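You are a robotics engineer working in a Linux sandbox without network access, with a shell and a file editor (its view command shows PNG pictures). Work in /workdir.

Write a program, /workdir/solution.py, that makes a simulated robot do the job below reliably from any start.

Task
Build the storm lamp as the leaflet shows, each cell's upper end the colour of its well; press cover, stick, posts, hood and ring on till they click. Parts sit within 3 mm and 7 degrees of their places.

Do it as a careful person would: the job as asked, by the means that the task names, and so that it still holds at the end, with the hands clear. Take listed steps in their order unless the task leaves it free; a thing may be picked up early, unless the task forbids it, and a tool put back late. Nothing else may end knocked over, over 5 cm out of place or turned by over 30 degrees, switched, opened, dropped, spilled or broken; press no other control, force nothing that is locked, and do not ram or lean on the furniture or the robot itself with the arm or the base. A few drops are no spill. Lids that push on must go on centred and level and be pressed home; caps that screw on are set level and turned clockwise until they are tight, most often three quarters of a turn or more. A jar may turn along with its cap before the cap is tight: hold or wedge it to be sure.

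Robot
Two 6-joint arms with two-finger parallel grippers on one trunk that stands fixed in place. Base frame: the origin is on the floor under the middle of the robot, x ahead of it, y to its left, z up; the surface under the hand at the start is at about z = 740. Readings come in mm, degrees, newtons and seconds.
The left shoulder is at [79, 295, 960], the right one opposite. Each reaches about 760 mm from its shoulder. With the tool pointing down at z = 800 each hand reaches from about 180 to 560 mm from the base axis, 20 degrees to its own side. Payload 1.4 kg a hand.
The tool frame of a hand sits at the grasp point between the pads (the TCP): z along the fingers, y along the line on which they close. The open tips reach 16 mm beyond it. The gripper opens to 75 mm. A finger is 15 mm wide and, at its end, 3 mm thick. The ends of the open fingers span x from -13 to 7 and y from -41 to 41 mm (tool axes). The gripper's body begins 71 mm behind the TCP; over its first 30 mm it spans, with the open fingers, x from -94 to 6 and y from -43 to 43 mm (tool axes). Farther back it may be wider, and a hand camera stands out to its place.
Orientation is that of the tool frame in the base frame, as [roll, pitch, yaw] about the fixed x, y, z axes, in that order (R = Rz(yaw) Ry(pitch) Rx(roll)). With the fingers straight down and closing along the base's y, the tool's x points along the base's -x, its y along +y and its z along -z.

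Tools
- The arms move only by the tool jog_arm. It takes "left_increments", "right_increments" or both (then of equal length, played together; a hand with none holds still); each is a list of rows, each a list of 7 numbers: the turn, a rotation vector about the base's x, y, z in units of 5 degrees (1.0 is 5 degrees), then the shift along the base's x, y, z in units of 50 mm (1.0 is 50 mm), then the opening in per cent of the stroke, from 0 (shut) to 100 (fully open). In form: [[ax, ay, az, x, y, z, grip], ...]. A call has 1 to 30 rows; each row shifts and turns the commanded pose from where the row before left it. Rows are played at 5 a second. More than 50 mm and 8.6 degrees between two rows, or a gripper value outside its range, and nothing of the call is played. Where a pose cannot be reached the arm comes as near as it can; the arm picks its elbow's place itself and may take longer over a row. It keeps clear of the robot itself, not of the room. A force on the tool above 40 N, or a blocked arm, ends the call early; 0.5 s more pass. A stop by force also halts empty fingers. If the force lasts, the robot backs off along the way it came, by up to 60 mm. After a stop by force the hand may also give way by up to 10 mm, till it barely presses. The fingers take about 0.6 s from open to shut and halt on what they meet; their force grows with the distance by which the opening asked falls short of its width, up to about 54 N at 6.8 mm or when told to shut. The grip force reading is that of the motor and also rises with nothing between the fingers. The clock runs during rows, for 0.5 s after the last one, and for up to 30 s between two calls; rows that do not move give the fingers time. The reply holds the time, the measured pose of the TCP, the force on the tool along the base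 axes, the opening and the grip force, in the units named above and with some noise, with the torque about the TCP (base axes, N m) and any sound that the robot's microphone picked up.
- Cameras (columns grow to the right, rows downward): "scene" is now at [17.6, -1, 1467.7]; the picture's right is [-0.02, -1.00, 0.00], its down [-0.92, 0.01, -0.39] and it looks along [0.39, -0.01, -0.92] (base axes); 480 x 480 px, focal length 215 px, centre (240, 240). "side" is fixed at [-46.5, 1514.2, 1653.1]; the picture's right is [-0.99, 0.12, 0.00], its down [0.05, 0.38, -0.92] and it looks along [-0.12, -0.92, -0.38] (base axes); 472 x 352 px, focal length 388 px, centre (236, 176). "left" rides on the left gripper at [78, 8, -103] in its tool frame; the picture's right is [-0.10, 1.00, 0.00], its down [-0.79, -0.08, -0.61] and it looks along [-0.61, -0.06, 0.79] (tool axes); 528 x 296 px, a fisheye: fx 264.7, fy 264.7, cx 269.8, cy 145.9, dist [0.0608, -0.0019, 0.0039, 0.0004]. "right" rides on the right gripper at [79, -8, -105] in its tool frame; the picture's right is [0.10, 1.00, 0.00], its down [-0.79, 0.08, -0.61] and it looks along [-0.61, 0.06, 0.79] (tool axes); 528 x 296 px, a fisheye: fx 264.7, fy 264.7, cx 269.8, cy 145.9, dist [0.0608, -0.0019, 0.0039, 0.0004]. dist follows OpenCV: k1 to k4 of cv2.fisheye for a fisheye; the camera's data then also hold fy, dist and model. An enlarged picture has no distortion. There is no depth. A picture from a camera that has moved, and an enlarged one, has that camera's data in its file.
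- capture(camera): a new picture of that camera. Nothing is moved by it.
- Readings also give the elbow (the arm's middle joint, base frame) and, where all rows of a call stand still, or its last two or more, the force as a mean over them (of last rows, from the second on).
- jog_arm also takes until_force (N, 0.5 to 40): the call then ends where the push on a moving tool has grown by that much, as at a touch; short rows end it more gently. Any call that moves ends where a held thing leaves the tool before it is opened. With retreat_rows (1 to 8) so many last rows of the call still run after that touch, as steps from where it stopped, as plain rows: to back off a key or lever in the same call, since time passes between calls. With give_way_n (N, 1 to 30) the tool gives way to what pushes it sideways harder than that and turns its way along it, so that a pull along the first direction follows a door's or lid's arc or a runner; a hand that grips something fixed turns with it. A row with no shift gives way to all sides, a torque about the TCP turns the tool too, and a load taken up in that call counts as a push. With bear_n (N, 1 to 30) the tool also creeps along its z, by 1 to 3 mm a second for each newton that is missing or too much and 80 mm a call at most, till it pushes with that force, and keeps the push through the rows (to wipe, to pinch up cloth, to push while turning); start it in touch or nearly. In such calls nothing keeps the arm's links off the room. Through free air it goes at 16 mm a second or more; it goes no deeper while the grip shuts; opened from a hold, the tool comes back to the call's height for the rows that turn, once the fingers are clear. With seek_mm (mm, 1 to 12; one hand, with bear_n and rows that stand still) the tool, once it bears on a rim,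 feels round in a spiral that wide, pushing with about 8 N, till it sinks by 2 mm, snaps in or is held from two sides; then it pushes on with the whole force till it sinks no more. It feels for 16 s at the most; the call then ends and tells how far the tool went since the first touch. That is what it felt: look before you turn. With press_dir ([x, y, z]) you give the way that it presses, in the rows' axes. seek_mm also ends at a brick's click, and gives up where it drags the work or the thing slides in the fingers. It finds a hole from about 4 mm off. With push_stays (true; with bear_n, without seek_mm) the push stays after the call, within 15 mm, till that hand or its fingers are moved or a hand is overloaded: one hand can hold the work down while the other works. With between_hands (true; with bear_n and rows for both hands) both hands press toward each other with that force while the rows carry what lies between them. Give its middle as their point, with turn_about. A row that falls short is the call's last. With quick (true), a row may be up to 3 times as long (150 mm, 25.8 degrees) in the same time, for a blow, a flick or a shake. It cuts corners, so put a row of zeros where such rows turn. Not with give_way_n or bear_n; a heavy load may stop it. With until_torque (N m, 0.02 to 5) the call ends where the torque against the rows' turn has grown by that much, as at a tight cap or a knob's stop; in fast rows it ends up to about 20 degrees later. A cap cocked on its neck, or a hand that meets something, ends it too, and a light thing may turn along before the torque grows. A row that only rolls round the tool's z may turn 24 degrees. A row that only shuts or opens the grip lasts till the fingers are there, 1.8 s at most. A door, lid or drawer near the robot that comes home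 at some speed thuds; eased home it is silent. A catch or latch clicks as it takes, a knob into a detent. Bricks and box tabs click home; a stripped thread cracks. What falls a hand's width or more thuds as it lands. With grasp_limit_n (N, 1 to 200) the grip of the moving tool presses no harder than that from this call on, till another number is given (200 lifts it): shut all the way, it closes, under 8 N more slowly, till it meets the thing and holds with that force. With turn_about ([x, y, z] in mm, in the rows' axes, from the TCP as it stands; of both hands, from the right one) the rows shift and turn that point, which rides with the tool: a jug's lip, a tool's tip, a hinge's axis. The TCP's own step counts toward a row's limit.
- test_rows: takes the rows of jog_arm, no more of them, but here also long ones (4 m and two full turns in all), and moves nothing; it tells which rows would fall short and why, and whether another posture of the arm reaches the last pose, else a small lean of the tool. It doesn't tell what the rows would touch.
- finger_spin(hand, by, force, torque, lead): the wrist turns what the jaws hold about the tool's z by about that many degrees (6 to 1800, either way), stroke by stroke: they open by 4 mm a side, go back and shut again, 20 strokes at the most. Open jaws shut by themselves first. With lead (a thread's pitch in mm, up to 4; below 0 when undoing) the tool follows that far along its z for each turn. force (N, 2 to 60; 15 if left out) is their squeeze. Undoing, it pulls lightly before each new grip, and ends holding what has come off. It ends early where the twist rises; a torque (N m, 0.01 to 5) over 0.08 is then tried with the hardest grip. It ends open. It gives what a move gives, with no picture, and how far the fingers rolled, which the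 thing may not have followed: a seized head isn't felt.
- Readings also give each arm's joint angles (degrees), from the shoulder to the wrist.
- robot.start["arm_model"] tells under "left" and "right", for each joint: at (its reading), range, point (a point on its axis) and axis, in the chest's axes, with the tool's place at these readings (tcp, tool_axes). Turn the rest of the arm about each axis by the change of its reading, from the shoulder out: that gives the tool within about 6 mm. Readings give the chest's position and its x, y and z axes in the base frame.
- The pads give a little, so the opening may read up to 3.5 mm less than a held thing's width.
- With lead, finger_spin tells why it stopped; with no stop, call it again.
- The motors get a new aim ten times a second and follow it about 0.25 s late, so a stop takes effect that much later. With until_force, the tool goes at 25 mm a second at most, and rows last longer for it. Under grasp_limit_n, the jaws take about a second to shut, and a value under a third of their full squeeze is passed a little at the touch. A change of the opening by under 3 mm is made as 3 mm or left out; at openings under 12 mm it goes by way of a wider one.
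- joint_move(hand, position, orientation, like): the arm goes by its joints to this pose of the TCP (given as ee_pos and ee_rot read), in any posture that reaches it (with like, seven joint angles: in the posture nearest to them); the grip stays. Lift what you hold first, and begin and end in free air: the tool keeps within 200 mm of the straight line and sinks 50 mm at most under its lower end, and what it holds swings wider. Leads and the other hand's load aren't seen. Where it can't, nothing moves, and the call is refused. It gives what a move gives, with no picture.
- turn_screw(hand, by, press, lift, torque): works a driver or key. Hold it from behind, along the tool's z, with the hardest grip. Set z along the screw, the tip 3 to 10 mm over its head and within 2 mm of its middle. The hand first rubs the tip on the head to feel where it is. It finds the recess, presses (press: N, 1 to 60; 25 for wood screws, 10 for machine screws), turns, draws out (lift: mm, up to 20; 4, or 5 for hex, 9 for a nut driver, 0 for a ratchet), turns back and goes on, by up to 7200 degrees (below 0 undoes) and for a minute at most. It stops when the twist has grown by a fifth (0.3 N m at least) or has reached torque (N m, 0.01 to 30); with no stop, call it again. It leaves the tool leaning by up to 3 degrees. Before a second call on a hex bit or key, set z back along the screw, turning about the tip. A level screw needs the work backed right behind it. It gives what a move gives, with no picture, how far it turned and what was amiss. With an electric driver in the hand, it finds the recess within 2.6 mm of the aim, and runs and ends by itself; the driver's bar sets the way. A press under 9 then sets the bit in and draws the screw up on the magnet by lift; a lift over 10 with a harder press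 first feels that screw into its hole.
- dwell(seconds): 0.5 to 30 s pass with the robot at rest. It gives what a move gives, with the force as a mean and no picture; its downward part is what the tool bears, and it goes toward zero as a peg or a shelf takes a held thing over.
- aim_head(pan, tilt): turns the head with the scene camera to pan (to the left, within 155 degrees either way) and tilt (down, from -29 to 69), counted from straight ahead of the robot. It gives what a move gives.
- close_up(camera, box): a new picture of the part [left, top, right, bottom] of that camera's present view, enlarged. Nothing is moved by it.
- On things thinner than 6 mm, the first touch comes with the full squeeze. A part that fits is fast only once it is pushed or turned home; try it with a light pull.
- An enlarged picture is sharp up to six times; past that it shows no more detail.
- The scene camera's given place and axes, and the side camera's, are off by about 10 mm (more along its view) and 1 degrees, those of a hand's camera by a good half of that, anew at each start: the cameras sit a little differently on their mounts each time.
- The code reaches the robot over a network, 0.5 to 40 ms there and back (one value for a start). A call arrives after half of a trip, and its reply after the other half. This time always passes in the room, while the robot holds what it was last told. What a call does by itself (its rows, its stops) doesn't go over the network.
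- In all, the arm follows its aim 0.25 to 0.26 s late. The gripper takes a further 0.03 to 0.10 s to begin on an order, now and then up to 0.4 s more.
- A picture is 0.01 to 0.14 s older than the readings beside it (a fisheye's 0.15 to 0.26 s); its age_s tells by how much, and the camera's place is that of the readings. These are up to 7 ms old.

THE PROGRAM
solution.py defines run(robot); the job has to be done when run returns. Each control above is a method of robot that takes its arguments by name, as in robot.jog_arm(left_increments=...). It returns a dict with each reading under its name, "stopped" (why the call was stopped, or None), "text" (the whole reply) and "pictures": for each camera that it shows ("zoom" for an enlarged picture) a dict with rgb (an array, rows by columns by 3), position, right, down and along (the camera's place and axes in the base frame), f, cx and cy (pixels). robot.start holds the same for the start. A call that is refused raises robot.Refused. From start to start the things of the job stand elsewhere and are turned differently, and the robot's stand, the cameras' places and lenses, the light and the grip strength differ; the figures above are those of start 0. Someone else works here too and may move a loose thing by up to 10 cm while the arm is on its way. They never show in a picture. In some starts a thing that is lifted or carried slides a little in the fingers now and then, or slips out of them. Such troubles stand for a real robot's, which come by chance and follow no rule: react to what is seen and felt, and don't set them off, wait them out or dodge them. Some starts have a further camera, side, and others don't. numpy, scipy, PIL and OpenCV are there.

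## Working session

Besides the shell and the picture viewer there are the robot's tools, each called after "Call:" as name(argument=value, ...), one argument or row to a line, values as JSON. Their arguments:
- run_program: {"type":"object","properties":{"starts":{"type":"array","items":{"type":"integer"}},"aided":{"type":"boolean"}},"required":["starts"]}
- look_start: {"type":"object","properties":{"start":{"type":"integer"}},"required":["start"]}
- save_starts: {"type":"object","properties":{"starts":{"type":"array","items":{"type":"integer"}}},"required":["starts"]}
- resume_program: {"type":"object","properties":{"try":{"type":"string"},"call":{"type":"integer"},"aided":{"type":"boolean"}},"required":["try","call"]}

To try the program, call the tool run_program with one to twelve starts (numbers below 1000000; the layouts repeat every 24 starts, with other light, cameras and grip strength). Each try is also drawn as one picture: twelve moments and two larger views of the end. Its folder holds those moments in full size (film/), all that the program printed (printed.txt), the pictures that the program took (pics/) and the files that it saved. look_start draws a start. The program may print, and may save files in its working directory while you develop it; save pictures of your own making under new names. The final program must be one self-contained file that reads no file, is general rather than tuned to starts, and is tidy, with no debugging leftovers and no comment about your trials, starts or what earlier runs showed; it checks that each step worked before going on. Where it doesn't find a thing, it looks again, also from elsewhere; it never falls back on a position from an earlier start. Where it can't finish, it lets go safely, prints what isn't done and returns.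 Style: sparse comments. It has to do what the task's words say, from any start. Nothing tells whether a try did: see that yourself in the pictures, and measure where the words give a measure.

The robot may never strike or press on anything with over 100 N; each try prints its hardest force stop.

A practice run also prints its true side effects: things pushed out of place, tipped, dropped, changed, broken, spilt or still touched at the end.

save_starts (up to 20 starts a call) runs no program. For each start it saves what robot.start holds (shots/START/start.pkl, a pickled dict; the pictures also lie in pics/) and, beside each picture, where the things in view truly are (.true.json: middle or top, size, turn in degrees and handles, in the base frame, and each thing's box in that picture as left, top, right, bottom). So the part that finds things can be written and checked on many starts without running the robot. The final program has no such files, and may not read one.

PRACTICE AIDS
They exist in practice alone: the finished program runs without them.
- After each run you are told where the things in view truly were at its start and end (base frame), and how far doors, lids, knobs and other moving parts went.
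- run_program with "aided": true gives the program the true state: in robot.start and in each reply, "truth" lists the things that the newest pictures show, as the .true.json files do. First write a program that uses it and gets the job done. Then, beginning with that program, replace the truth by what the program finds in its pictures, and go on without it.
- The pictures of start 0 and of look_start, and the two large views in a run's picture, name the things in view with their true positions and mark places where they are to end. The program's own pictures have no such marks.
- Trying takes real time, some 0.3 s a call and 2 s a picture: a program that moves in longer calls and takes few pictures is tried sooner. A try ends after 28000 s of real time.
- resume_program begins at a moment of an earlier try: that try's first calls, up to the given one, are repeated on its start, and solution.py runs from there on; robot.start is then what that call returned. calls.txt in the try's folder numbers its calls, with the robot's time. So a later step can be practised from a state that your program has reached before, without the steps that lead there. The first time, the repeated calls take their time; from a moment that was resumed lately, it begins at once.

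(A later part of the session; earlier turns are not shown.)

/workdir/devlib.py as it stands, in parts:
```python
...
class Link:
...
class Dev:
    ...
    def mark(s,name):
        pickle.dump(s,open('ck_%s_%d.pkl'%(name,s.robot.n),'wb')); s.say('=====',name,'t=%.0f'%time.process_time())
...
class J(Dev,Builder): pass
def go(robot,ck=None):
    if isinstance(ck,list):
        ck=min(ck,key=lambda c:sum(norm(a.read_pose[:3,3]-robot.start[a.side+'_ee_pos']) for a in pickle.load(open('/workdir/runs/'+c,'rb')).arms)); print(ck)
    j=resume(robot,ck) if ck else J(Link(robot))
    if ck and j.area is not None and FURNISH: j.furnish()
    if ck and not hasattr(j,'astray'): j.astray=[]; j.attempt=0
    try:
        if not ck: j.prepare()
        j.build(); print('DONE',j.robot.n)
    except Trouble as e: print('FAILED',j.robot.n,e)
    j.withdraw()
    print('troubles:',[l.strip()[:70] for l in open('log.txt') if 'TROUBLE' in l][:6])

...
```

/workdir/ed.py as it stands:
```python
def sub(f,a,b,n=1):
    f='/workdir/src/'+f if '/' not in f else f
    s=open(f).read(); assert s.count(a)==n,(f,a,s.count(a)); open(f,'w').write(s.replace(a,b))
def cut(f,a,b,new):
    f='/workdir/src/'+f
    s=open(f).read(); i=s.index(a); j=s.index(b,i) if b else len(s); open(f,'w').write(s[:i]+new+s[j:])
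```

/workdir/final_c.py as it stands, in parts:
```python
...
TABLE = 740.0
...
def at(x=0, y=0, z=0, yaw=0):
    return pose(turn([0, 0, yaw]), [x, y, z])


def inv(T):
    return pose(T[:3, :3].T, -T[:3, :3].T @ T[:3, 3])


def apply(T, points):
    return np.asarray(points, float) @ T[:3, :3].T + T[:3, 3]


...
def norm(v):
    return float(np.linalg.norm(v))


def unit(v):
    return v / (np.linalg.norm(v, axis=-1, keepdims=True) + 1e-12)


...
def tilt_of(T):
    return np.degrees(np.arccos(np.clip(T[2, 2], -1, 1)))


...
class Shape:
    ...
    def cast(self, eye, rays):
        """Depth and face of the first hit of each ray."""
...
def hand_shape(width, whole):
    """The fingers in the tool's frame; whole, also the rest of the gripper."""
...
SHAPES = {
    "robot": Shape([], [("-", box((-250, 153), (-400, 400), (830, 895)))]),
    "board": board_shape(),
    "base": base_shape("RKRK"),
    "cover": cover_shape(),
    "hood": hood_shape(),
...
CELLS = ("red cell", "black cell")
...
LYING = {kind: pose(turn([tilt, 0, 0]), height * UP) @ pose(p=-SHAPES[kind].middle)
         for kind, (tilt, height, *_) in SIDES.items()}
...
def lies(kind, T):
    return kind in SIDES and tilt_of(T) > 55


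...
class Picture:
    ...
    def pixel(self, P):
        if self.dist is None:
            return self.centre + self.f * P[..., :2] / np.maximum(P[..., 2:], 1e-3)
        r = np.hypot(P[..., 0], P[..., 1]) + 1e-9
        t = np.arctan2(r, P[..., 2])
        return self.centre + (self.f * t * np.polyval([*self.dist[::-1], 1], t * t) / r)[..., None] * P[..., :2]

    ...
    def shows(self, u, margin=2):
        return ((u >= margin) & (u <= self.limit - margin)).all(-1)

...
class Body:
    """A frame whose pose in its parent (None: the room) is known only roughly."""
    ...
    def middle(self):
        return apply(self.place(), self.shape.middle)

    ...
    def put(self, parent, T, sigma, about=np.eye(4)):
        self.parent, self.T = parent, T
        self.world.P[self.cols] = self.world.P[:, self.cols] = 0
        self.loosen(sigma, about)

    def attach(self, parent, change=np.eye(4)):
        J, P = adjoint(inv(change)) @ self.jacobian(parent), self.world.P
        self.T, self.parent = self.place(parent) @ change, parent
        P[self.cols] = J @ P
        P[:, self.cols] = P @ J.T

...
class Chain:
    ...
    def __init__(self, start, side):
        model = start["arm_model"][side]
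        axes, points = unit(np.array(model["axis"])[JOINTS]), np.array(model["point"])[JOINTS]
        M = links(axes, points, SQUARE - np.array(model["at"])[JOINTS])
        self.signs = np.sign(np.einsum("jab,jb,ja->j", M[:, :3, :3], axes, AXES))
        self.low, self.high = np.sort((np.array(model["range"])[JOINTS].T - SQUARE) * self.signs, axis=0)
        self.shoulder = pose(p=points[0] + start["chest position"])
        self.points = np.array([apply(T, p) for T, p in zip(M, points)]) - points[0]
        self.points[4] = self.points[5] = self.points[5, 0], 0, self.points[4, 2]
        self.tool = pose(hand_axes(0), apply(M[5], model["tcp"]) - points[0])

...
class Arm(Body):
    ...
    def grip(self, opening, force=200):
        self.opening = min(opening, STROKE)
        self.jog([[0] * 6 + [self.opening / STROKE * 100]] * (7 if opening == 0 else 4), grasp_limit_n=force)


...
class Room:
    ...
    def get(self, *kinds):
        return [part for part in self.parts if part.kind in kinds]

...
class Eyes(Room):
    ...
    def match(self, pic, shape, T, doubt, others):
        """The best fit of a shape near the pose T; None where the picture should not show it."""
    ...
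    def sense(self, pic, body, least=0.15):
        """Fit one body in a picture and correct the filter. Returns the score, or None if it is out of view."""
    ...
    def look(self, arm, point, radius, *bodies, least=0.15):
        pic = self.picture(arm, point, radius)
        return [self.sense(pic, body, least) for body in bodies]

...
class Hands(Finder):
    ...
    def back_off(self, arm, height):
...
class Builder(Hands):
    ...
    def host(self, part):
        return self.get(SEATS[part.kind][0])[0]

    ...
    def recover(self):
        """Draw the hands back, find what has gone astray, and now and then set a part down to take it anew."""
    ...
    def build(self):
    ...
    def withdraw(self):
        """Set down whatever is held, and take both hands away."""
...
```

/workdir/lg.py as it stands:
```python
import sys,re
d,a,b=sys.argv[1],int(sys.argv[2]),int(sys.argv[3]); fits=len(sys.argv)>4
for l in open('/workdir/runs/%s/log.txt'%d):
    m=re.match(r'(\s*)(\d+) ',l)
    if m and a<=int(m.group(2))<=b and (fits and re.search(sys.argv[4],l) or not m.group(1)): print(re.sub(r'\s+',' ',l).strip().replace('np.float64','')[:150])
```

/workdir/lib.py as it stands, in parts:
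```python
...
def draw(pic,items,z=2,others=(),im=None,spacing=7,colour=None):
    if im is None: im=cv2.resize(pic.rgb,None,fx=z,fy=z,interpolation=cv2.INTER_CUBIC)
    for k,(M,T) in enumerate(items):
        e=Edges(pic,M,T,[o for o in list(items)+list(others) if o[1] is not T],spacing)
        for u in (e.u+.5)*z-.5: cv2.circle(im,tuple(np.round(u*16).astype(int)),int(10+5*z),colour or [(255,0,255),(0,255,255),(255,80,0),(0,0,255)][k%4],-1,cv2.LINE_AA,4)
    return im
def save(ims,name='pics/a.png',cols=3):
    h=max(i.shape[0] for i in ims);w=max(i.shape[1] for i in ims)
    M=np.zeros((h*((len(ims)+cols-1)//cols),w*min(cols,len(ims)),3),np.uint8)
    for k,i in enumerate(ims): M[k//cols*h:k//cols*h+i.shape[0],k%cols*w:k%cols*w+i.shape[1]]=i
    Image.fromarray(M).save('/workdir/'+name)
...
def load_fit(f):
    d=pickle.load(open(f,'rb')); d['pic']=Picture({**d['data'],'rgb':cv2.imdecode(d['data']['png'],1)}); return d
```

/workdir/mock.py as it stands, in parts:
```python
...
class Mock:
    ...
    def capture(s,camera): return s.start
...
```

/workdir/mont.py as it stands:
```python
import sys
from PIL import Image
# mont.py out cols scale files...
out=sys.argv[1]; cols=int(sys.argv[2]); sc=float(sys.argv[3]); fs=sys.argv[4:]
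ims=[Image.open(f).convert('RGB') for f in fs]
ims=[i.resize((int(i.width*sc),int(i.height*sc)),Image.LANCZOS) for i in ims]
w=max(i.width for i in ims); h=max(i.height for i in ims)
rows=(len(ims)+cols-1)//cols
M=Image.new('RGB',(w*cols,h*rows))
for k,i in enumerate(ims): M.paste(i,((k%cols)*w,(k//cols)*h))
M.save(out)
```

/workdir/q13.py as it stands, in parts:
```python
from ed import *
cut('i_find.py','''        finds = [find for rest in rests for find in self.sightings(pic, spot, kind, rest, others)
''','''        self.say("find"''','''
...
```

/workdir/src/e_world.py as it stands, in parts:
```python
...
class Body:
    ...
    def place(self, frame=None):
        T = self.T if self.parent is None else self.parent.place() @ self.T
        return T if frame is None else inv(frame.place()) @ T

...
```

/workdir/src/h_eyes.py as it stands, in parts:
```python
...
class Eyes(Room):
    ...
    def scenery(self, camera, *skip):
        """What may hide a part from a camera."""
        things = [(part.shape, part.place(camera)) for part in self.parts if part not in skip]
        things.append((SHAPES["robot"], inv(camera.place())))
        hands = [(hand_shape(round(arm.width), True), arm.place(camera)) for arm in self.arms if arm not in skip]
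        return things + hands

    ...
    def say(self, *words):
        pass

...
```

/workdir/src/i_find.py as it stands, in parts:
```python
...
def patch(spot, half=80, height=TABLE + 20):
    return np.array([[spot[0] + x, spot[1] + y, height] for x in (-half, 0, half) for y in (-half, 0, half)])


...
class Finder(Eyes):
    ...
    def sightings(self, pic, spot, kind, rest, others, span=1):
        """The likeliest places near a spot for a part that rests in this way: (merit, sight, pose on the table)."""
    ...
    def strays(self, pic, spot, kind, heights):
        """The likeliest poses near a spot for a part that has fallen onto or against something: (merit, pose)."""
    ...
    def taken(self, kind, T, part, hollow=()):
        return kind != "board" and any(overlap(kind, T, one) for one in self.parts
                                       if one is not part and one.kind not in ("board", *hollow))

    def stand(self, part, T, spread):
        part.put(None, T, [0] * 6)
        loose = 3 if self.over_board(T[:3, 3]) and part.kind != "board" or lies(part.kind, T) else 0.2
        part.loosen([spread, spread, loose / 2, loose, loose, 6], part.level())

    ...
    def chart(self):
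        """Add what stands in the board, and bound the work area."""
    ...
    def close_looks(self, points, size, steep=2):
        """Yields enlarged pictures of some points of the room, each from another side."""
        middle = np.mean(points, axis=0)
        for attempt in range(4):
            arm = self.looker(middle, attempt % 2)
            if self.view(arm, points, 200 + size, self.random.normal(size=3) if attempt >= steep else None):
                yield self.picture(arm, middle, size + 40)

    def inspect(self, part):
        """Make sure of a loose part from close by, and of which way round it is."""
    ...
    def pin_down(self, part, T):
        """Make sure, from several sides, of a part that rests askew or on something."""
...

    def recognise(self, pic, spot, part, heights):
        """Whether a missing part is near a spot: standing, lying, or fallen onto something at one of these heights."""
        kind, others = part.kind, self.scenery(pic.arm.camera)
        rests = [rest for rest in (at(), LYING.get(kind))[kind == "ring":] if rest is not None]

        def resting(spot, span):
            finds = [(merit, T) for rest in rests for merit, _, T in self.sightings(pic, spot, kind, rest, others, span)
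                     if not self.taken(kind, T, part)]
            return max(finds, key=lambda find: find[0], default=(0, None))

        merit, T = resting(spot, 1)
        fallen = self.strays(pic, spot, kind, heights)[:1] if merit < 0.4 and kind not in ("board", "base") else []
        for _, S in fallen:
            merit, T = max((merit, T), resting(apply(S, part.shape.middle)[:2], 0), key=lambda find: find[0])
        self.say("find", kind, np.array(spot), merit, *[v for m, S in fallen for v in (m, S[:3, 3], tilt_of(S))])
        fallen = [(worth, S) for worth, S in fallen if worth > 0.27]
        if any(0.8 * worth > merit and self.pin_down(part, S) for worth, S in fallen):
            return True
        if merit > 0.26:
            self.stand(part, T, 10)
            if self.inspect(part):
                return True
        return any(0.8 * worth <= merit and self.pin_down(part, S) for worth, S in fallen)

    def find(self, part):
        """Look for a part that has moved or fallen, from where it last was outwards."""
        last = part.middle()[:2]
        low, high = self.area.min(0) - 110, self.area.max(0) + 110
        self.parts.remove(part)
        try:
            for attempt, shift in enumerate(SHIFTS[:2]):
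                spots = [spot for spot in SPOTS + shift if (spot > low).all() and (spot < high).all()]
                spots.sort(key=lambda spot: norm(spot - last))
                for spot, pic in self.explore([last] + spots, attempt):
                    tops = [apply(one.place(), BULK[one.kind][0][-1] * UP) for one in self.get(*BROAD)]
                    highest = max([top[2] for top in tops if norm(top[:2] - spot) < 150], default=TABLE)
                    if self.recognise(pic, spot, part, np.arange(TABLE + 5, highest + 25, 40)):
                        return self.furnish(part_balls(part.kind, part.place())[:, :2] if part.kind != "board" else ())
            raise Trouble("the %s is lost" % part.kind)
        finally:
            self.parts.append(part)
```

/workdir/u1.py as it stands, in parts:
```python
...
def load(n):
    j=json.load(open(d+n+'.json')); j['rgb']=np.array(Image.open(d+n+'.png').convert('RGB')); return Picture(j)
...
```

```bash
cd /workdir && for r in 033_start16 033_start19 033_start4 033_start8 034_start12 034_start16 034_start18 034_start19 034_start22 034_start8; do echo "== $r"; awk '/DROP globe/{p=1} p&&/(DROP|find globe|inspect globe|pin globe|RESULT)/{print substr($0,1,130)} /RESULT/{p=0}' runs/$r/log.txt | head -14; done; echo; grep -h " inspect " runs/0[3-4]*/log.txt | python -c "
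import sys,re,collections,numpy as np
D=collections.defaultdict(list)
for l in sys.stdin:
    m=re.match(r'\d+ inspect (.*?) \[(.*)\]',l); v=[float(x) for x in re.findall(r'\d\.\d+',m.group(2))]
    D[m.group(1)].append(max(v,default=0))
for k,v in D.items(): print(k,len(v),np.histogram(v,[0,.2,.27,.3,.35,.4,.45,.5,1])[0])
"
```

```text
== 033_start16
530 DROP globe [ 451.  -429.3  791.5]
534 find globe [ 451.7 -429.5] 0.58
537 inspect globe [np.float64(0.59)] globe
557 RESULT globe found 7 calls est [ 450. -434.  785.] tilt 0 true ([453.0, -435.0, 784.0], 0) | ok (0)
== 033_start19
333 DROP globe [ 468.6 -169.2  841.1]
337 find globe [ 469.3 -168.6] 0.08 0.28 [ 530.8 -255.3  847.6] 67.78
340 pin globe 1 [ 525.6 -283.4  859.7] 86.68
343 pin globe 1 [ 525.6 -283.4  859.7] 86.68
346 pin globe 1 [ 517.2 -281.7  862.1] 87.55
349 find globe [ 390. -120.] 0.13 0.40 [382.9 -83.  856. ] 91.24
352 pin globe 1 [369.5 -89.8 848.3] 90.51
357 pin globe 1 [369.5 -89.8 848.3] 90.51
362 pin globe 1 [369.5 -89.8 848.3] 90.51
365 find globe [ 550. -120.] 0.20 0.32 [ 592.4 -182.1  760.2] 36.07
368 pin globe 1 [ 601.1 -186.7  754.2] 34.82
373 pin globe 1 [ 601.1 -186.7  754.2] 34.82
378 pin globe 1 [ 601.1 -186.7  754.2] 34.82
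381 find globe [ 390. -280.] 0.04 0.22 [ 481.6 -337.   836.7] 88.42
== 033_start4
420 DROP globe [ 420.6 -332.6  842.3]
425 find globe [ 420.7 -332.4] 0.21 0.31 [ 468.3 -354.7  759.9] 54.88
428 pin globe 1 [ 467.6 -335.8  763.9] 54.78
431 pin globe 1 [ 467.6 -335.8  763.9] 54.78
434 pin globe 1 [ 467.6 -335.8  763.9] 54.78
437 find globe [ 390. -280.] 0.16 0.28 [ 346.2 -230.3  761.1] 48.78
440 pin globe 1 [ 357.7 -225.8  766.7] 56.83
444 pin globe 1 [ 357.7 -225.8  766.7] 56.83
447 pin globe 1 [ 357.7 -225.8  766.7] 56.83
450 find globe [ 390. -440.] 0.27 0.31 [ 458.1 -353.2  766.5] 47.10
453 inspect globe [np.float64(0.2), np.float64(0.2)] globe
456 inspect globe [np.float64(0.28), np.float64(0.28)] globe
460 RESULT globe found 36 calls est [ 551. -358.  769.] tilt 89 true ([413.0, -326.0, 784.0], 0) | again: no grasp
== 033_start8
== 034_start12
575 DROP globe [439.2 -93.8 841.6]
578 find globe [439.2 -93.3] 0.09 0.25 [ 389.6 -195.8  703.3] 6.05
579 find globe [ 390. -120.] 0 0.35 [363.8 -16.8 795. ] 87.68
582 pin globe 0 [363.8 -16.8 795. ] 87.68
587 pin globe 0 [363.8 -16.8 795. ] 87.68
592 find globe [ 550. -120.] 0.35 0.29 [ 591.3 -138.1  780.6] 65.87
595 inspect globe [np.float64(0.32), np.float64(0.32)] globe
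603 find globe [ 553.8 -214.7] 0.19 0.29 [ 668.6 -284.4  781.5] 69.01
606 pin globe 0 [ 681.9 -296.5  788.9] 72.33
609 pin globe 0 [ 681.9 -296.5  788.9] 72.33
610 find globe [ 550. -280.] 0.23 0.24 [ 544.7 -217.2  737.4] 82.24
613 find globe [ 550. -120.] 0.16 0.60 [454.2 -87.5 770.4] 46.62
616 pin globe 1 [454.5 -87.1 769.7] 46.45
622 pin globe 2 [452.7 -84.3 767.5] 46.14
== 034_start16
879 DROP globe [ 408.  -204.2  801.3]
883 find globe [ 408.2 -204.3] 0.42
886 inspect globe [np.float64(0.4), np.float64(0.38)] globe
927 RESULT globe found 7 calls est [ 326. -166.  769.] tilt 90 true ([455.0, -431.0, 784.0], 0) | ok (1)
== 034_start18
765 DROP globe [ 381.2 -153.1  824.7]
769 find globe [ 381.6 -152.7] 0 0.35 [ 364.3 -192.1  701.8] 1.73
772 pin globe 0 [ 364.3 -192.1  701.8] 1.73
775 pin globe 0 [ 364.3 -192.1  701.8] 1.73
780 find globe [ 390. -120.] 0.13 0.33 [404.2 -56.8 760.4] 42.48
783 pin globe 0 [408.9 -77.4 775.1] 54.18
788 pin globe 0 [408.9 -77.4 775.1] 54.18
791 find globe [ 390. -280.] 0.38 0.39 [ 392.1 -245.3  772.5] 90.03
794 inspect globe [np.float64(0.35), np.float64(0.29)] globe
820 RESULT globe found 29 calls est [ 418. -285.  769.] tilt 90 true ([424.0, -331.0, 784.0], 0) | ok (0)
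== 034_start19
591 DROP globe [431.3 -67.1 841.1]
595 find globe [431.  -67.4] 0.15 0.52 [450.8 -71.4 777. ] 0.57
598 pin globe 1 [451.5 -70.8 776.1] 0.55
603 pin globe 2 [450.5 -71.2 776.2] 0.42
632 RESULT globe found 12 calls est [451. -71. 821.] tilt 0 true ([458.0, -62.0, 819.0], 0) | ok (0)
== 034_start22
== 034_start8

base 81 [ 0  0  0  0  0  0 20 61]
cover 146 [ 0  0  0  3 28 83 32  0]
hood 46 [ 0  0  0  0  2 12 16 16]
reflector 76 [ 1  0  2 14 26 32  1  0]
ring 76 [ 1  0  0  6 15 22 23  9]
black cell 167 [12  6  6 30 69 33  9  2]
stick 42 [22  4  0  1  0  2  6  7]
board 45 [ 0  0  0  0  3  2 13 27]
red cell 63 [ 0  0  1  5 17 17 16  7]
globe 47 [19  8  1  3  1  1  2 12]
post 38 [10  8  1  8  9  1  1  0]
```

```bash
cd /workdir && cat > u2.py <<'E'
from lib import *
rows=[];ims=[]
def inner(pic,shape,T,others):
    eye=inv(T)[:3,3]
    P=np.array([(r*np.cos(a),r*np.sin(a),z) for r in (8,20) for a in np.arange(0,6.28,.5) for z in range(8,85,4)])
    u=pic.pixel(apply(T,P)); ok=pic.shows(u); rays=unit(apply(T,P))
    for o,S in others:
        d,_=o.cast(inv(S)[:3,3],rays@S[:3,:3]); ok&=~(d<norm(apply(T,shape.middle))-10)
    u=u[ok].astype(int)
    if len(u)<20: return None
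    k=pic.kinds[u[:,1],u[:,0]]; t=pic.tone[u[:,1],u[:,0]]
    g=np.hypot(*[np.linalg.norm(cv2.Sobel(pic.tone,-1,a,b)/8,axis=2) for a,b in ((1,0),(0,1))])[u[:,1],u[:,0]]
    return dict(Y=k[:,1].mean(),K=k[:,2].mean(),green=(t[:,3]>12).mean(),edge=(g>6).mean())
for f in sorted(glob.glob('runs/0[34]*/fits/*.pkl')):
    if not any(r in f for r in ('033','034','031')): continue
    d=pickle.load(open(f,'rb'))
    for (k,c),(T0,T,s) in d['fits'].items():
        if k=='globe' and s>.2 and tilt_of(d['cam']@T)>20:
            d=load_fit(f); others=[(SHAPES[kk],S) for (kk,cc),S in d['parts'].items() if kk!='globe']+[(hand_shape(w,True),S) for w,S in d['hands']]
            m=inner(d['pic'],SHAPES['globe'],T,others)
            if m:
                print(f[5:],'%.2f'%s,apply(d['cam']@T,SHAPES['globe'].middle).round(),{a:round(float(b),2) for a,b in m.items()})
                im=cv2.resize(draw(d['pic'],[(SHAPES['globe'],T)],1,others),(200,200),interpolation=cv2.INTER_AREA); cv2.putText(im,str(len(ims)),(3,18),0,.6,(255,0,0),2); ims.append(im)
save(ims[:63],'m.png',9)
E
python u2.py | cat -n | head -70
```

```text
     1	033_start19/fits/0340.pkl 0.26 [ 525. -239.  863.] {'Y': 0.59, 'K': 0.08, 'green': 0.39, 'edge': 0.24}
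     2	033_start19/fits/0343.pkl 0.20 [ 537. -240.  859.] {'Y': 0.42, 'K': 0.11, 'green': 0.17, 'edge': 0.21}
     3	033_start19/fits/0346.pkl 0.24 [ 520. -234.  861.] {'Y': 0.43, 'K': 0.08, 'green': 0.2, 'edge': 0.18}
     4	033_start19/fits/0352.pkl 0.28 [325. -88. 848.] {'Y': 0.1, 'K': 0.04, 'green': 0.85, 'edge': 0.12}
     5	033_start19/fits/0368.pkl 0.32 [ 577. -192.  790.] {'Y': 0.89, 'K': 0.09, 'green': 0.8, 'edge': 0.36}
     6	033_start19/fits/0399.pkl 0.23 [ 571. -328.  779.] {'Y': 0.3, 'K': 0.23, 'green': 0.14, 'edge': 0.09}
     7	033_start19/fits/0402.pkl 0.26 [ 570. -330.  778.] {'Y': 0.32, 'K': 0.27, 'green': 0.14, 'edge': 0.2}
     8	033_start19/fits/0414.pkl 0.32 [328. 153. 750.] {'Y': 0.59, 'K': 0.01, 'green': 0.33, 'edge': 0.11}
     9	033_start19/fits/0428.pkl 0.31 [613.  13. 777.] {'Y': 0.28, 'K': 0.1, 'green': 0.0, 'edge': 0.0}
    10	033_start19/fits/0438.pkl 0.21 [612.  11. 778.] {'Y': 0.32, 'K': 0.13, 'green': 0.02, 'edge': 0.09}
    11	033_start19/fits/0472.pkl 0.21 [ 582. -335.  772.] {'Y': 0.28, 'K': 0.19, 'green': 0.08, 'edge': 0.1}
    12	033_start19/fits/0491.pkl 0.29 [167. -35. 788.] {'Y': 0.66, 'K': 0.2, 'green': 0.0, 'edge': 0.15}
    13	033_start19/fits/0516.pkl 0.20 [ 154. -485.  741.] {'Y': 0.86, 'K': 0.0, 'green': 0.0, 'edge': 0.17}
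    14	033_start19/fits/0525.pkl 0.23 [316. 148. 779.] {'Y': 0.7, 'K': 0.11, 'green': 0.0, 'edge': 0.19}
    15	033_start19/fits/0564.pkl 0.28 [758. 193. 795.] {'Y': 0.31, 'K': 0.53, 'green': 0.03, 'edge': 0.05}
    16	033_start19/fits/0577.pkl 0.24 [446. 424. 787.] {'Y': 0.11, 'K': 0.49, 'green': 0.0, 'edge': 0.33}
    17	033_start19/fits/0612.pkl 0.26 [625. 104. 753.] {'Y': 0.23, 'K': 0.14, 'green': 0.01, 'edge': 0.06}
    18	033_start19/fits/0617.pkl 0.25 [625. 106. 755.] {'Y': 0.35, 'K': 0.15, 'green': 0.09, 'edge': 0.19}
    19	033_start19/fits/0644.pkl 0.21 [595. 201. 769.] {'Y': 0.27, 'K': 0.25, 'green': 0.13, 'edge': 0.53}
    20	033_start19/fits/0733.pkl 0.31 [599. 191. 768.] {'Y': 0.24, 'K': 0.24, 'green': 0.14, 'edge': 0.26}
    21	033_start4/fits/0428.pkl 0.27 [ 504. -336.  790.] {'Y': 0.51, 'K': 0.36, 'green': 0.0, 'edge': 0.06}
    22	033_start4/fits/0440.pkl 0.34 [ 395. -226.  791.] {'Y': 0.39, 'K': 0.03, 'green': 0.97, 'edge': 0.21}
    23	034_start12/fits/0606.pkl 0.24 [ 657. -262.  803.] {'Y': 0.29, 'K': 0.12, 'green': 0.14, 'edge': 0.13}
    24	034_start12/fits/0616.pkl 0.65 [ 466. -117.  801.] {'Y': 0.78, 'K': 0.04, 'green': 0.59, 'edge': 0.31}
    25	034_start12/fits/0622.pkl 0.45 [ 465. -113.  800.] {'Y': 0.19, 'K': 0.14, 'green': 0.0, 'edge': 0.0}
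    26	034_start12/fits/0626.pkl 0.48 [ 464. -115.  800.] {'Y': 0.23, 'K': 0.16, 'green': 0.0, 'edge': 0.02}
    27	034_start12/fits/0629.pkl 0.45 [ 464. -117.  800.] {'Y': 0.21, 'K': 0.2, 'green': 0.0, 'edge': 0.03}
    28	034_start12/fits/0633.pkl 0.43 [ 464. -116.  799.] {'Y': 0.2, 'K': 0.15, 'green': 0.0, 'edge': 0.01}
    29	034_start12/fits/0636.pkl 0.40 [ 464. -116.  834.] {'Y': 0.2, 'K': 0.17, 'green': 0.0, 'edge': 0.01}
    30	034_start16/fits/0907.pkl 0.43 [ 324. -164.  770.] {'Y': 0.1, 'K': 0.04, 'green': 0.0, 'edge': 0.03}
    31	034_start16/fits/0909.pkl 0.40 [ 323. -164.  770.] {'Y': 0.11, 'K': 0.08, 'green': 0.0, 'edge': 0.02}
    32	034_start16/fits/0912.pkl 0.33 [ 323. -164.  769.] {'Y': 0.13, 'K': 0.1, 'green': 0.01, 'edge': 0.04}
    33	034_start16/fits/0915.pkl 0.41 [ 322. -165.  805.] {'Y': 0.12, 'K': 0.06, 'green': 0.0, 'edge': 0.03}
    34	034_start16/fits/0921.pkl 0.39 [ 304. -227.  805.] {'Y': 0.12, 'K': 0.07, 'green': 0.0, 'edge': 0.03}
    35	034_start16/fits/0927.pkl 0.37 [ 303. -228.  771.] {'Y': 0.1, 'K': 0.04, 'green': 0.0, 'edge': 0.02}
    36	034_start18/fits/0783.pkl 0.24 [445. -84. 802.] {'Y': 0.11, 'K': 0.01, 'green': 0.92, 'edge': 0.06}
    37	034_start18/fits/0798.pkl 0.36 [ 418. -285.  770.] {'Y': 0.09, 'K': 0.03, 'green': 0.0, 'edge': 0.01}
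    38	034_start18/fits/0800.pkl 0.37 [ 418. -285.  770.] {'Y': 0.1, 'K': 0.03, 'green': 0.0, 'edge': 0.02}
    39	034_start18/fits/0802.pkl 0.41 [ 418. -285.  770.] {'Y': 0.11, 'K': 0.04, 'green': 0.0, 'edge': 0.01}
    40	034_start18/fits/0807.pkl 0.39 [ 416. -285.  805.] {'Y': 0.11, 'K': 0.05, 'green': 0.0, 'edge': 0.02}
    41	034_start18/fits/0814.pkl 0.36 [ 417. -273.  803.] {'Y': 0.11, 'K': 0.04, 'green': 0.0, 'edge': 0.02}
    42	034_start18/fits/0820.pkl 0.35 [ 418. -273.  770.] {'Y': 0.1, 'K': 0.04, 'green': 0.0, 'edge': 0.03}
```

View /workdir/m.png

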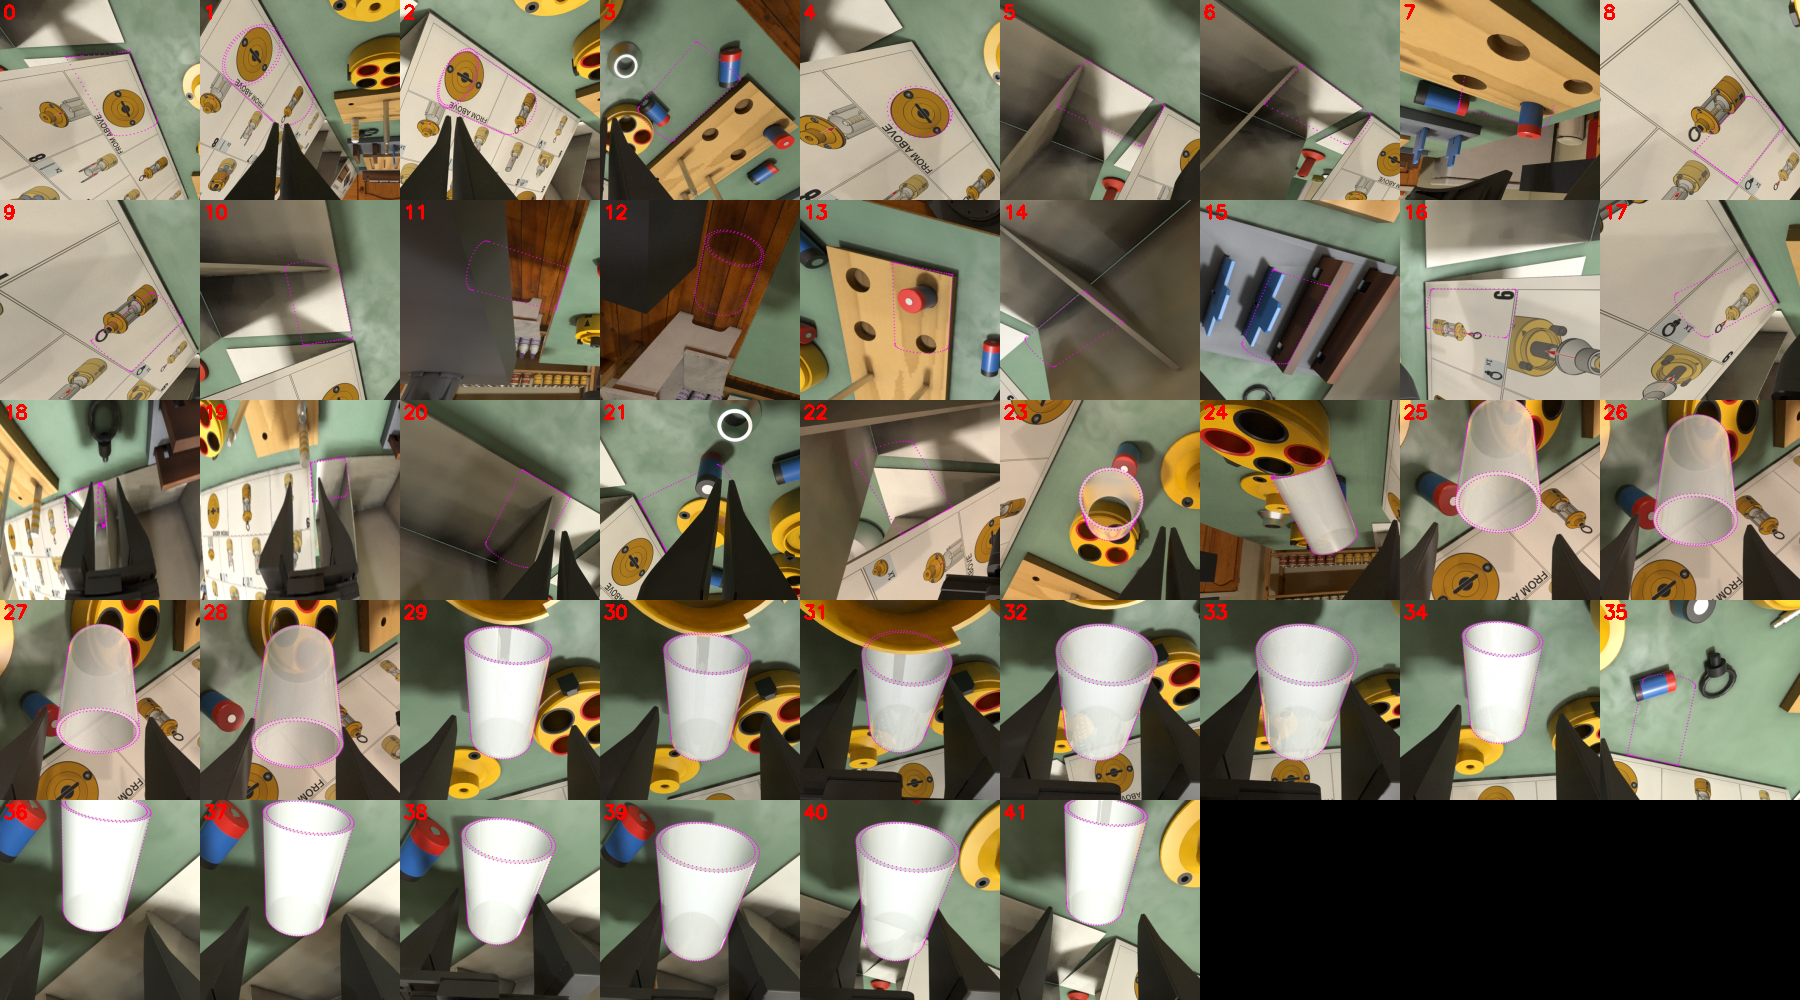

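```bash
cd /workdir && python - <<'E'
from ed import *
cut('i_find.py','    def recognise(','    def find(self, part):','''    def recognise(self, pic, spot, part, heights, wary):
        """Whether a missing part is near a spot: standing, lying, or fallen onto something at one of these heights.

        While wary, a fit counts less beyond the parts' area, where the leaflets' lines mimic many things.
        """
        kind, others = part.kind, self.scenery(pic.arm.camera)
        rests = [rest for rest in (at(), LYING.get(kind))[kind == "ring":] if rest is not None]

        def best(finds):
            finds = [(merit * (0.7 if wary and apply(T, part.shape.middle)[0] > self.area[:, 0].max() else 1), T)
                     for merit, T in finds]
            return max(finds, key=lambda find: find[0], default=(0, None))

        def resting(spot, span):
            finds = [find for rest in rests for find in self.sightings(pic, spot, kind, rest, others, span)]
            return best((merit, T) for merit, _, T in finds if not self.taken(kind, T, part))

        merit, T = resting(spot, 1)
        worth, S = best(self.strays(pic, spot, kind, heights) if merit < 0.4 and kind not in ("board", "base") else ())
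        if S is not None:
            merit, T = max((merit, T), resting(apply(S, part.shape.middle)[:2], 0), key=lambda find: find[0])
        self.say("find", kind, np.array(spot), merit, *([] if T is None else [T[:3, 3], tilt_of(T)]), worth, *([] if S is None else [S[:3, 3], tilt_of(S)]))
        if worth > max(0.27, 1.25 * merit) and self.pin_down(part, S):
            return True
        if merit > 0.26:
            self.stand(part, T, 10)
            if self.inspect(part) and not (kind == "globe" and lies(kind, T) and not self.pin_down(part, part.place())):
                return True
        return 0.27 < worth <= 1.25 * merit and self.pin_down(part, S)

''')
sub('i_find.py','np.arange(TABLE + 5, highest + 25, 40)):','np.arange(TABLE + 5, highest + 25, 40), not attempt):')
E
sed -n '/def recognise/,$p' src/i_find.py; sed -n 1,30p src/h_eyes.py; sed -n '/^class Body/,$p' src/e_world.py
```

```text
    def recognise(self, pic, spot, part, heights, wary):
        """Whether a missing part is near a spot: standing, lying, or fallen onto something at one of these heights.

        While wary, a fit counts less beyond the parts' area, where the leaflets' lines mimic many things.
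        """
        kind, others = part.kind, self.scenery(pic.arm.camera)
        rests = [rest for rest in (at(), LYING.get(kind))[kind == "ring":] if rest is not None]

        def best(finds):
            finds = [(merit * (0.7 if wary and apply(T, part.shape.middle)[0] > self.area[:, 0].max() else 1), T)
                     for merit, T in finds]
            return max(finds, key=lambda find: find[0], default=(0, None))

        def resting(spot, span):
            finds = [find for rest in rests for find in self.sightings(pic, spot, kind, rest, others, span)]
            return best((merit, T) for merit, _, T in finds if not self.taken(kind, T, part))

        merit, T = resting(spot, 1)
        worth, S = best(self.strays(pic, spot, kind, heights) if merit < 0.4 and kind not in ("board", "base") else ())
        if S is not None:
            merit, T = max((merit, T), resting(apply(S, part.shape.middle)[:2], 0), key=lambda find: find[0])
        self.say("find", kind, np.array(spot), merit, *([] if T is None else [T[:3, 3], tilt_of(T)]), worth, *([] if S is None else [S[:3, 3], tilt_of(S)]))
        if worth > max(0.27, 1.25 * merit) and self.pin_down(part, S):
            return True
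        if merit > 0.26:
            self.stand(part, T, 10)
            if self.inspect(part) and not (kind == "globe" and lies(kind, T) and not self.pin_down(part, part.place())):
                return True
        return 0.27 < worth <= 1.25 * merit and self.pin_down(part, S)

    def find(self, part):
        """Look for a part that has moved or fallen, from where it last was outwards."""
        last = part.middle()[:2]
        low, high = self.area.min(0) - 110, self.area.max(0) + 110
        self.parts.remove(part)
        try:
            for attempt, shift in enumerate(SHIFTS[:2]):
                spots = [spot for spot in SPOTS + shift if (spot > low).all() and (spot < high).all()]
                spots.sort(key=lambda spot: norm(spot - last))
                for spot, pic in self.explore([last] + spots, attempt):
                    tops = [apply(one.place(), BULK[one.kind][0][-1] * UP) for one in self.get(*BROAD)]
                    highest = max([top[2] for top in tops if norm(top[:2] - spot) < 150], default=TABLE)
                    if self.recognise(pic, spot, part, np.arange(TABLE + 5, highest + 25, 40), not attempt):
                        return self.furnish(part_balls(part.kind, part.place())[:, :2] if part.kind != "board" else ())
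            raise Trouble("the %s is lost" % part.kind)
        finally:
            self.parts.append(part)


# ---------------------------------------------------------------- looking

class Eyes(Room):
    """Pictures of the hand cameras, fitted into the filter."""

    def __init__(self, robot):
        super().__init__(robot)
        self.lens = {}
        rest = robot.dwell(seconds=2)
        for arm in self.arms:
            arm.read(rest)
            self.lens[arm] = Picture(robot.capture(camera=arm.side)["pictures"][arm.side])
            arm.mount = arm.camera.T = inv(arm.chain.shoulder @ arm.chain.pose(arm.q)) @ self.lens[arm].read

    def picture(self, arm, point=None, radius=0):
        """The whole view, or an enlarged one of radius mm round a point of the room."""
        if point is None:
            pic = Picture(self.robot.capture(camera=arm.side)["pictures"][arm.side])
        else:
            lens, P = self.lens[arm], apply(inv(arm.camera.place()), point)
            half = int(np.clip(lens.f * np.arctan(radius / norm(P)), 44, 147))
            x, y = np.clip(lens.pixel(P), half, lens.limit - half).astype(int).tolist()
            reply = self.robot.close_up(camera=arm.side, box=[x - half, y - half, x + half, y + half])
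            pic = Picture(reply["pictures"]["zoom"])
        arm.follow(arm.chain.angles(inv(arm.chain.shoulder) @ pic.read @ inv(arm.mount)))
        pic.arm = arm
        return pic

class Body:
    """A frame whose pose in its parent (None: the room) is known only roughly."""

    def __init__(self, world, kind, parent, T, sigma):
        self.world, self.kind, self.parent, self.T = world, kind, parent, T
        self.shape, self.rates, self.merit, self.sure = SHAPES.get(kind), np.eye(6), 0, False
        self.cols = world.add(self, sigma)

    def correct(self, d):
        self.T = nudge(self.T, d)

    def place(self, frame=None):
        T = self.T if self.parent is None else self.parent.place() @ self.T
        return T if frame is None else inv(frame.place()) @ T

    def middle(self):
        return apply(self.place(), self.shape.middle)

    def jacobian(self, frame=None):
        J = np.zeros((6, len(self.world.P))) if self.parent is None else adjoint(inv(self.T)) @ self.parent.jacobian()
        J[:, self.cols] += self.rates
        return J if frame is None else J - adjoint(frame.place(self)) @ frame.jacobian()

    def doubt(self, frame=None):
        J = self.jacobian(frame)
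        return J @ self.world.P @ J.T

    def level(self):
        """The room's axes in the middle of a part, in that part's frame."""
        return pose(self.place()[:3, :3].T, self.shape.middle)

    def loosen(self, sigma, about=np.eye(4)):
        A = adjoint(about)
        self.world.P[self.cols, self.cols] += A @ variance(sigma) @ A.T

    def put(self, parent, T, sigma, about=np.eye(4)):
        self.parent, self.T = parent, T
        self.world.P[self.cols] = self.world.P[:, self.cols] = 0
        self.loosen(sigma, about)

    def attach(self, parent, change=np.eye(4)):
        J, P = adjoint(inv(change)) @ self.jacobian(parent), self.world.P
        self.T, self.parent = self.place(parent) @ change, parent
        P[self.cols] = J @ P
        P[:, self.cols] = P @ J.T

    def surprise(self, frame, T, info):
        d = gap(self.place(frame), T)
        return d @ np.linalg.solve(np.eye(6) + info @ self.doubt(frame), info @ d)

    def observe(self, frame, T, info):
        J, P = self.jacobian(frame), self.world.P
        gain = P @ J.T @ np.linalg.solve(np.eye(6) + info @ J @ P @ J.T, info)
        d = gain @ gap(self.place(frame), T)
        P -= gain @ J @ P
        P[:] = (P + P.T) / 2
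        for body in self.world.bodies:
            body.correct(d[body.cols])


class World:
    """One Kalman filter over the parts' poses and the errors of arms and cameras."""

    def __init__(self):
        self.bodies, self.P = [], np.zeros((0, 0))

    def add(self, body, sigma):
        n = len(self.P)
        self.P = np.pad(self.P, (0, len(sigma)))
        self.P[n:, n:] = variance(sigma)
        self.bodies.append(body)
        return slice(n, len(self.P))
```

```bash
cd /workdir && python - <<'E'
from ed import *
sub('i_find.py','''            if self.inspect(part) and not (kind == "globe" and lies(kind, T) and not self.pin_down(part, part.place())):
''','''            featureless = kind == "globe" and lies(kind, T)
            if self.inspect(part) and (not featureless or self.pin_down(part, part.place())):
''')
E
cat > solution.py <<'E'
import sys; sys.path.insert(0,'/workdir')
from devlib import *
def run(robot):
    pics={s:robot.capture(camera=s)['pictures'][s] for s in ('left','right')}
    L=Link(robot); L.start={**pickle.load(open('/workdir/shots/19/start.pkl','rb')),**{k:v for k,v in robot.start.items() if v is not None},'pictures':pics}
    print('arm_model' in robot.start, list(robot.start.get('pictures',{})))
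    if 'arm_model' not in robot.start: return
    j=J(L)
    for a in j.arms: a.opening=a.width
    def add(kind,x,y,z=TABLE,yaw=0,T=None):
        p=Body(j.world,kind,None,np.eye(4),[0]*6); j.stand(p,at(x,y,z,yaw) if T is None else T,8); p.merit=.5;p.sure=True; j.parts.append(p); return p
    add('board',406,107,yaw=0); base=add('base',448,-58,yaw=83); hood=add('hood',489,-205,yaw=-45)
    globe=add('globe',505,-350); refl=add('reflector',352,-336); cover=add('cover',318,-222); ring=add('ring',0,0,T=at(488,295,TABLE,-102)@LYING['ring'])
    j.chart(); j.wells='RKRK'
    stick,=j.get('stick'); posts=j.get('post')
    for k in CELLS: add(k,0,0);add(k,0,0)
    steps=j.steps()
    for p,seats in steps[:7]:
        p.put(j.host(p),seats[0],[.3]*6); p.seat=seats[0]
        if p.kind=='cover': p.attach(None); j.root.attach(p); j.root=p
    j.todo=steps[7:]
    j.arms[1].grip(60)
    j.look(j.arms[1],j.root.middle(),90,j.root); j.back_off(j.arms[1],45)
    for p in (j.root,hood,ring): j.say('insp',p.kind,any((j.sense(pic,p) or 0)>.25 for pic in j.close_looks(patch(p.middle(),50),60)))
    globe.T=at(500,-190,830); j.mark('lost'); j.astray=[globe]; j.attempt=1
    j.recover(); j.say('FOUND',globe.middle(),tilt_of(globe.place()))
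    try: j.build(); print('DONE',j.robot.n)
    except Trouble as e: print('FAILED',j.robot.n,e)
    j.withdraw()
    print('troubles:',[l.strip()[:70] for l in open('log.txt') if 'TROUBLE' in l or 'FOUND' in l][:9])
E
```

```text
(no output)
```

Call:
resume_program(
  try="runs/050_start91",
  call=535,
  aided=true,
)

```text
start 91: the program ran to its end; ended at 1575 s after 436 calls; force stops 0; side effects: none; picture: runs/052_start91/film.png
truly, at the start (base frame, mm): lamp base middle [450.0, -57.0, 757.0], turned 83.0 degrees; lamp cell middle [306.0, 147.0, 770.0], turned 90.0 degrees; lamp cell middle [297.0, 207.0, 765.0], turned -47.0 degrees; lamp cell middle [306.0, 67.0, 770.0], turned 90.0 degrees; lamp cell middle [371.0, 67.0, 770.0], turned 90.0 degrees; reflector middle [352.0, -336.0, 753.0], turned -96.0 degrees; clear globe middle [505.0, -350.0, 784.0], turned 117.0 degrees; cell cover middle [318.0, -222.0, 770.0], turned -138.0 degrees; light stick middle [506.0, 147.0, 781.0], turned -90.0 degrees; guard post middle [441.0, 147.0, 798.0], turned -90.0 degrees; guard post middle [441.0, 67.0, 798.0], turned -90.0 degrees; lamp hood middle [489.0, -206.0, 756.0], turned -45.0 degrees; carrying ring middle [488.0, 295.0, 748.0], turned -102.0 degrees; lamp parts board middle [406.0, 107.0, 749.0], turned -90.0 degrees; cross divider middle [310.0, 435.0, 782.0], turned -90.0 degrees; cross divider middle [362.0, 435.0, 782.0], turned -90.0 degrees
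truly, at the end (base frame, mm): lamp base middle [448.0, -59.0, 757.0], turned 83.0 degrees; reflector middle [447.0, -58.0, 819.0], turned -58.0 degrees; clear globe middle [447.0, -58.0, 851.0], turned -47.0 degrees; cell cover middle [447.0, -58.0, 796.0], turned 83.0 degrees; light stick middle [447.0, -58.0, 850.0], turned -141.0 degrees; guard post middle [442.0, -98.0, 856.0], turned -143.0 degrees; guard post middle [452.0, -19.0, 856.0], turned -51.0 degrees; lamp hood middle [447.0, -58.0, 912.0], turned -97.0 degrees; carrying ring middle [447.0, -58.0, 949.0], turned -97.0 degrees; cross divider middle [362.0, 435.0, 782.0], turned -90.0 degrees; cross divider middle [414.0, 435.0, 782.0], turned -90.0 degrees; cross divider middle [310.0, 435.0, 782.0], turned -90.0 degrees; short mould wall middle [470.0, 435.0, 771.0], turned -90.0 degrees; short drying block middle [420.0, 435.0, 749.0], turned -90.0 degrees; short mould wall middle [528.0, 435.0, 771.0], turned -90.0 degrees; picnic box leaflet middle [676.0, 389.0, 873.0], turned 90.0 degrees
True []
DONE 429
troubles: ['60 FOUND [ 467.9 -333.   771.2] 88.87', '326 TROUBLE the ring is not where it should be']
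```

```bash
cd /workdir && cp final_c.py solution.py; grep -v "^   " runs/052_start91/log.txt | cut -c1-170 | head -40; python lg.py 052_start91 318 340 | cut -c1-150 | head -40
```

```text
0 TRUTH clear globe [477.0, -327.0, 769.0] 90
8 view 143 1.15
11 insp cover True
11 view 123 1.19
14 insp hood True
14 view 137 1.22
17 insp ring True
17 ===== lost t=2
19 view 133 1.11
22 find globe [ 500. -190.] 0.13 [ 591.7 -189.5  768.5] 90.00 0.28 [ 595.2 -183.7  773.1] 43.70
22 view 128 1.15
25 pin globe 1 [ 603.2 -168.5  762.3] 39.92
27 view 109 2.30
30 pin globe 1 [ 603.2 -168.5  762.3] 39.92
32 view 134 1.36
35 pin globe 1 [ 603.2 -168.5  762.3] 39.92
35 view 133 1.41
38 find globe [ 550. -120.] 0.14 [587.5 -48.3 768.5] 90.00 0.31 [ 488.6 -211.8  740.3] 71.15
38 view 117 1.15
41 pin globe 1 [ 484.6 -214.8  739.9] 69.70
41 view 102 2.15
45 pin globe 1 [ 484.6 -214.8  739.9] 69.70
45 view 137 1.31
48 pin globe 1 [ 484.6 -214.8  739.9] 69.70
48 view 143 1.30
51 find globe [ 550. -280.] 0.39 [ 481.6 -285.8  768.5] 90.00 0.42 [ 458.2 -373.3  771.7] 88.74
51 view 129 1.19
54 inspect globe [np.float64(0.41), np.float64(0.41)] globe
54 view 127 1.13
57 pin globe 1 [ 457.5 -375.6  769.1] 88.33
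57 view 109 1.33
60 pin globe 2 [ 457.6 -376.6  770.3] 88.87
60 FOUND [ 467.9 -333.   771.2] 88.87
60 ===== s7 t=19
60 plan globe 3.57 right 10.00
71 width 57.40
73 plan pass 6.97 left 30.00 [260.  -30.2 855.2]
90 width 57.20
97 view 22 1.75
102   off [-6.2 -1.7 87.3 -0.6 -0.2  0.4] [-4.2  3.4 -4.6]
325 width 18.70
326 STOP stopped in row 9 (left hand): the held thing left the tool; the commanded pose is now the measured one
326 TROUBLE the ring is not where it should be
329 view 126 1.29
332 find ring [489.5 290.8] 0.58 [517.8 279.5 754.2] 100.60 0
332 view 117 1.10
335 inspect ring [(0.54), (0.1)] ring
335 plan ring 5.81 left 21.48
```

View /workdir/runs/050_start88/film.png

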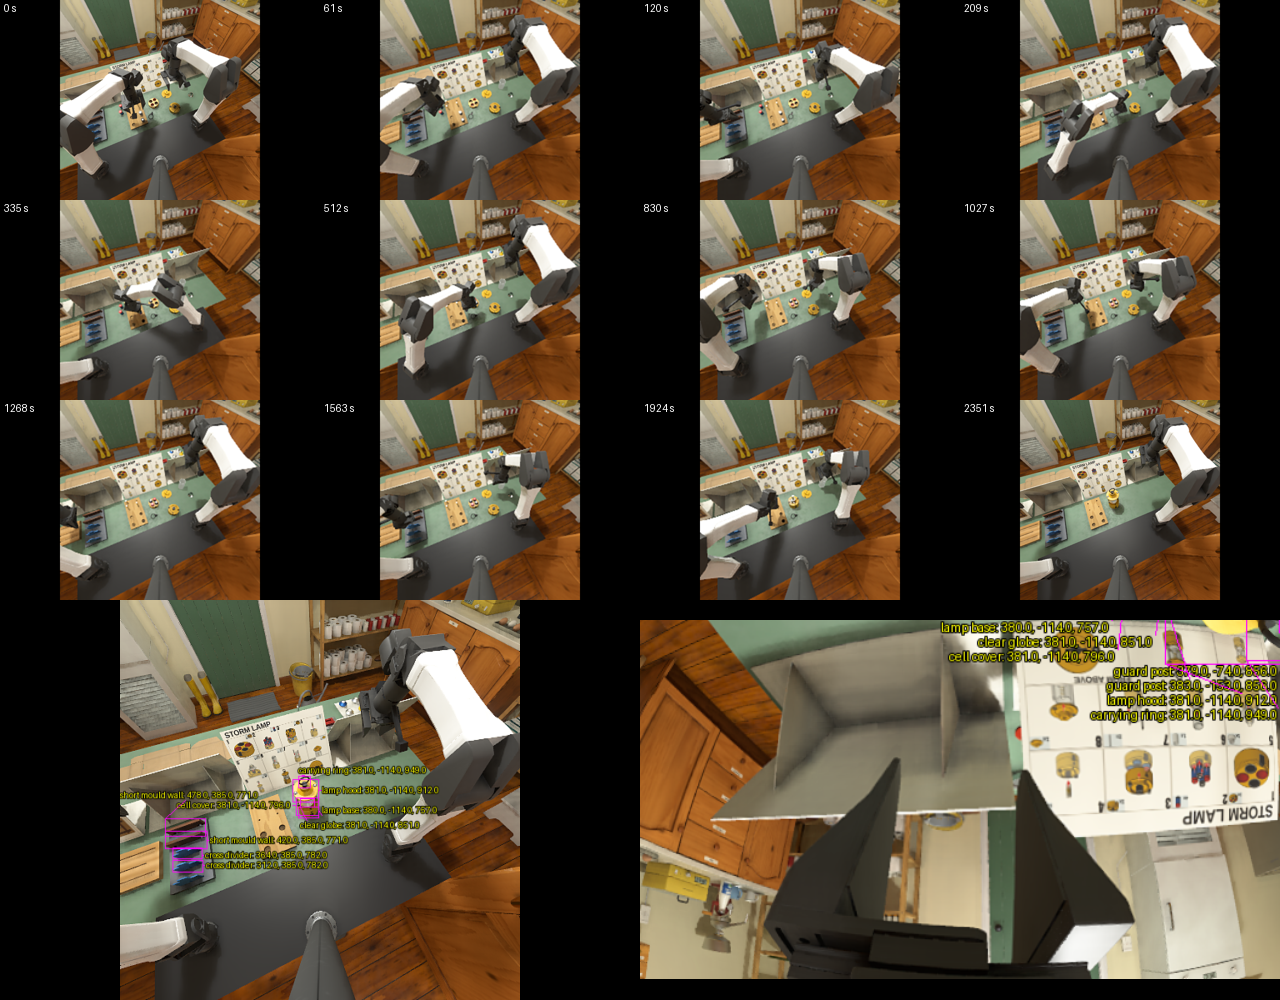

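```bash
cd /workdir/runs/050_start88 && awk '$2>480 && $2<1580' calls.txt | sed -n '1p;$p'; cd pics; ls *.png | sort -n | awk -F_ '$1>=330 && $1<=1010' > /tmp/l.txt; wc -l /tmp/l.txt; python ../../../mont.py /workdir/m.png 11 0.3 $(awk 'NR%3==1' /tmp/l.txt | head -88); awk 'NR%3==1' /tmp/l.txt | head -88 | sed 's/_.*//' | paste -d' ' - - - - - - - - - - -
```

```text
284 480.4 s close_up
843 1576.8 s test_rows
212 /tmp/l.txt
330 345 353 357 367 373 384 389 399 413 423
432 439 449 456 465 475 484 493 507 517 525
534 548 555 567 574 584 598 607 617 624 633
642 652 661 670 679 689 699 715 724 738 751
764 773 784 800 807 816 826 835 844 853 863
872 881 890 900 909 916 928 946 953 959 969
973 978 986 996 1004      
```

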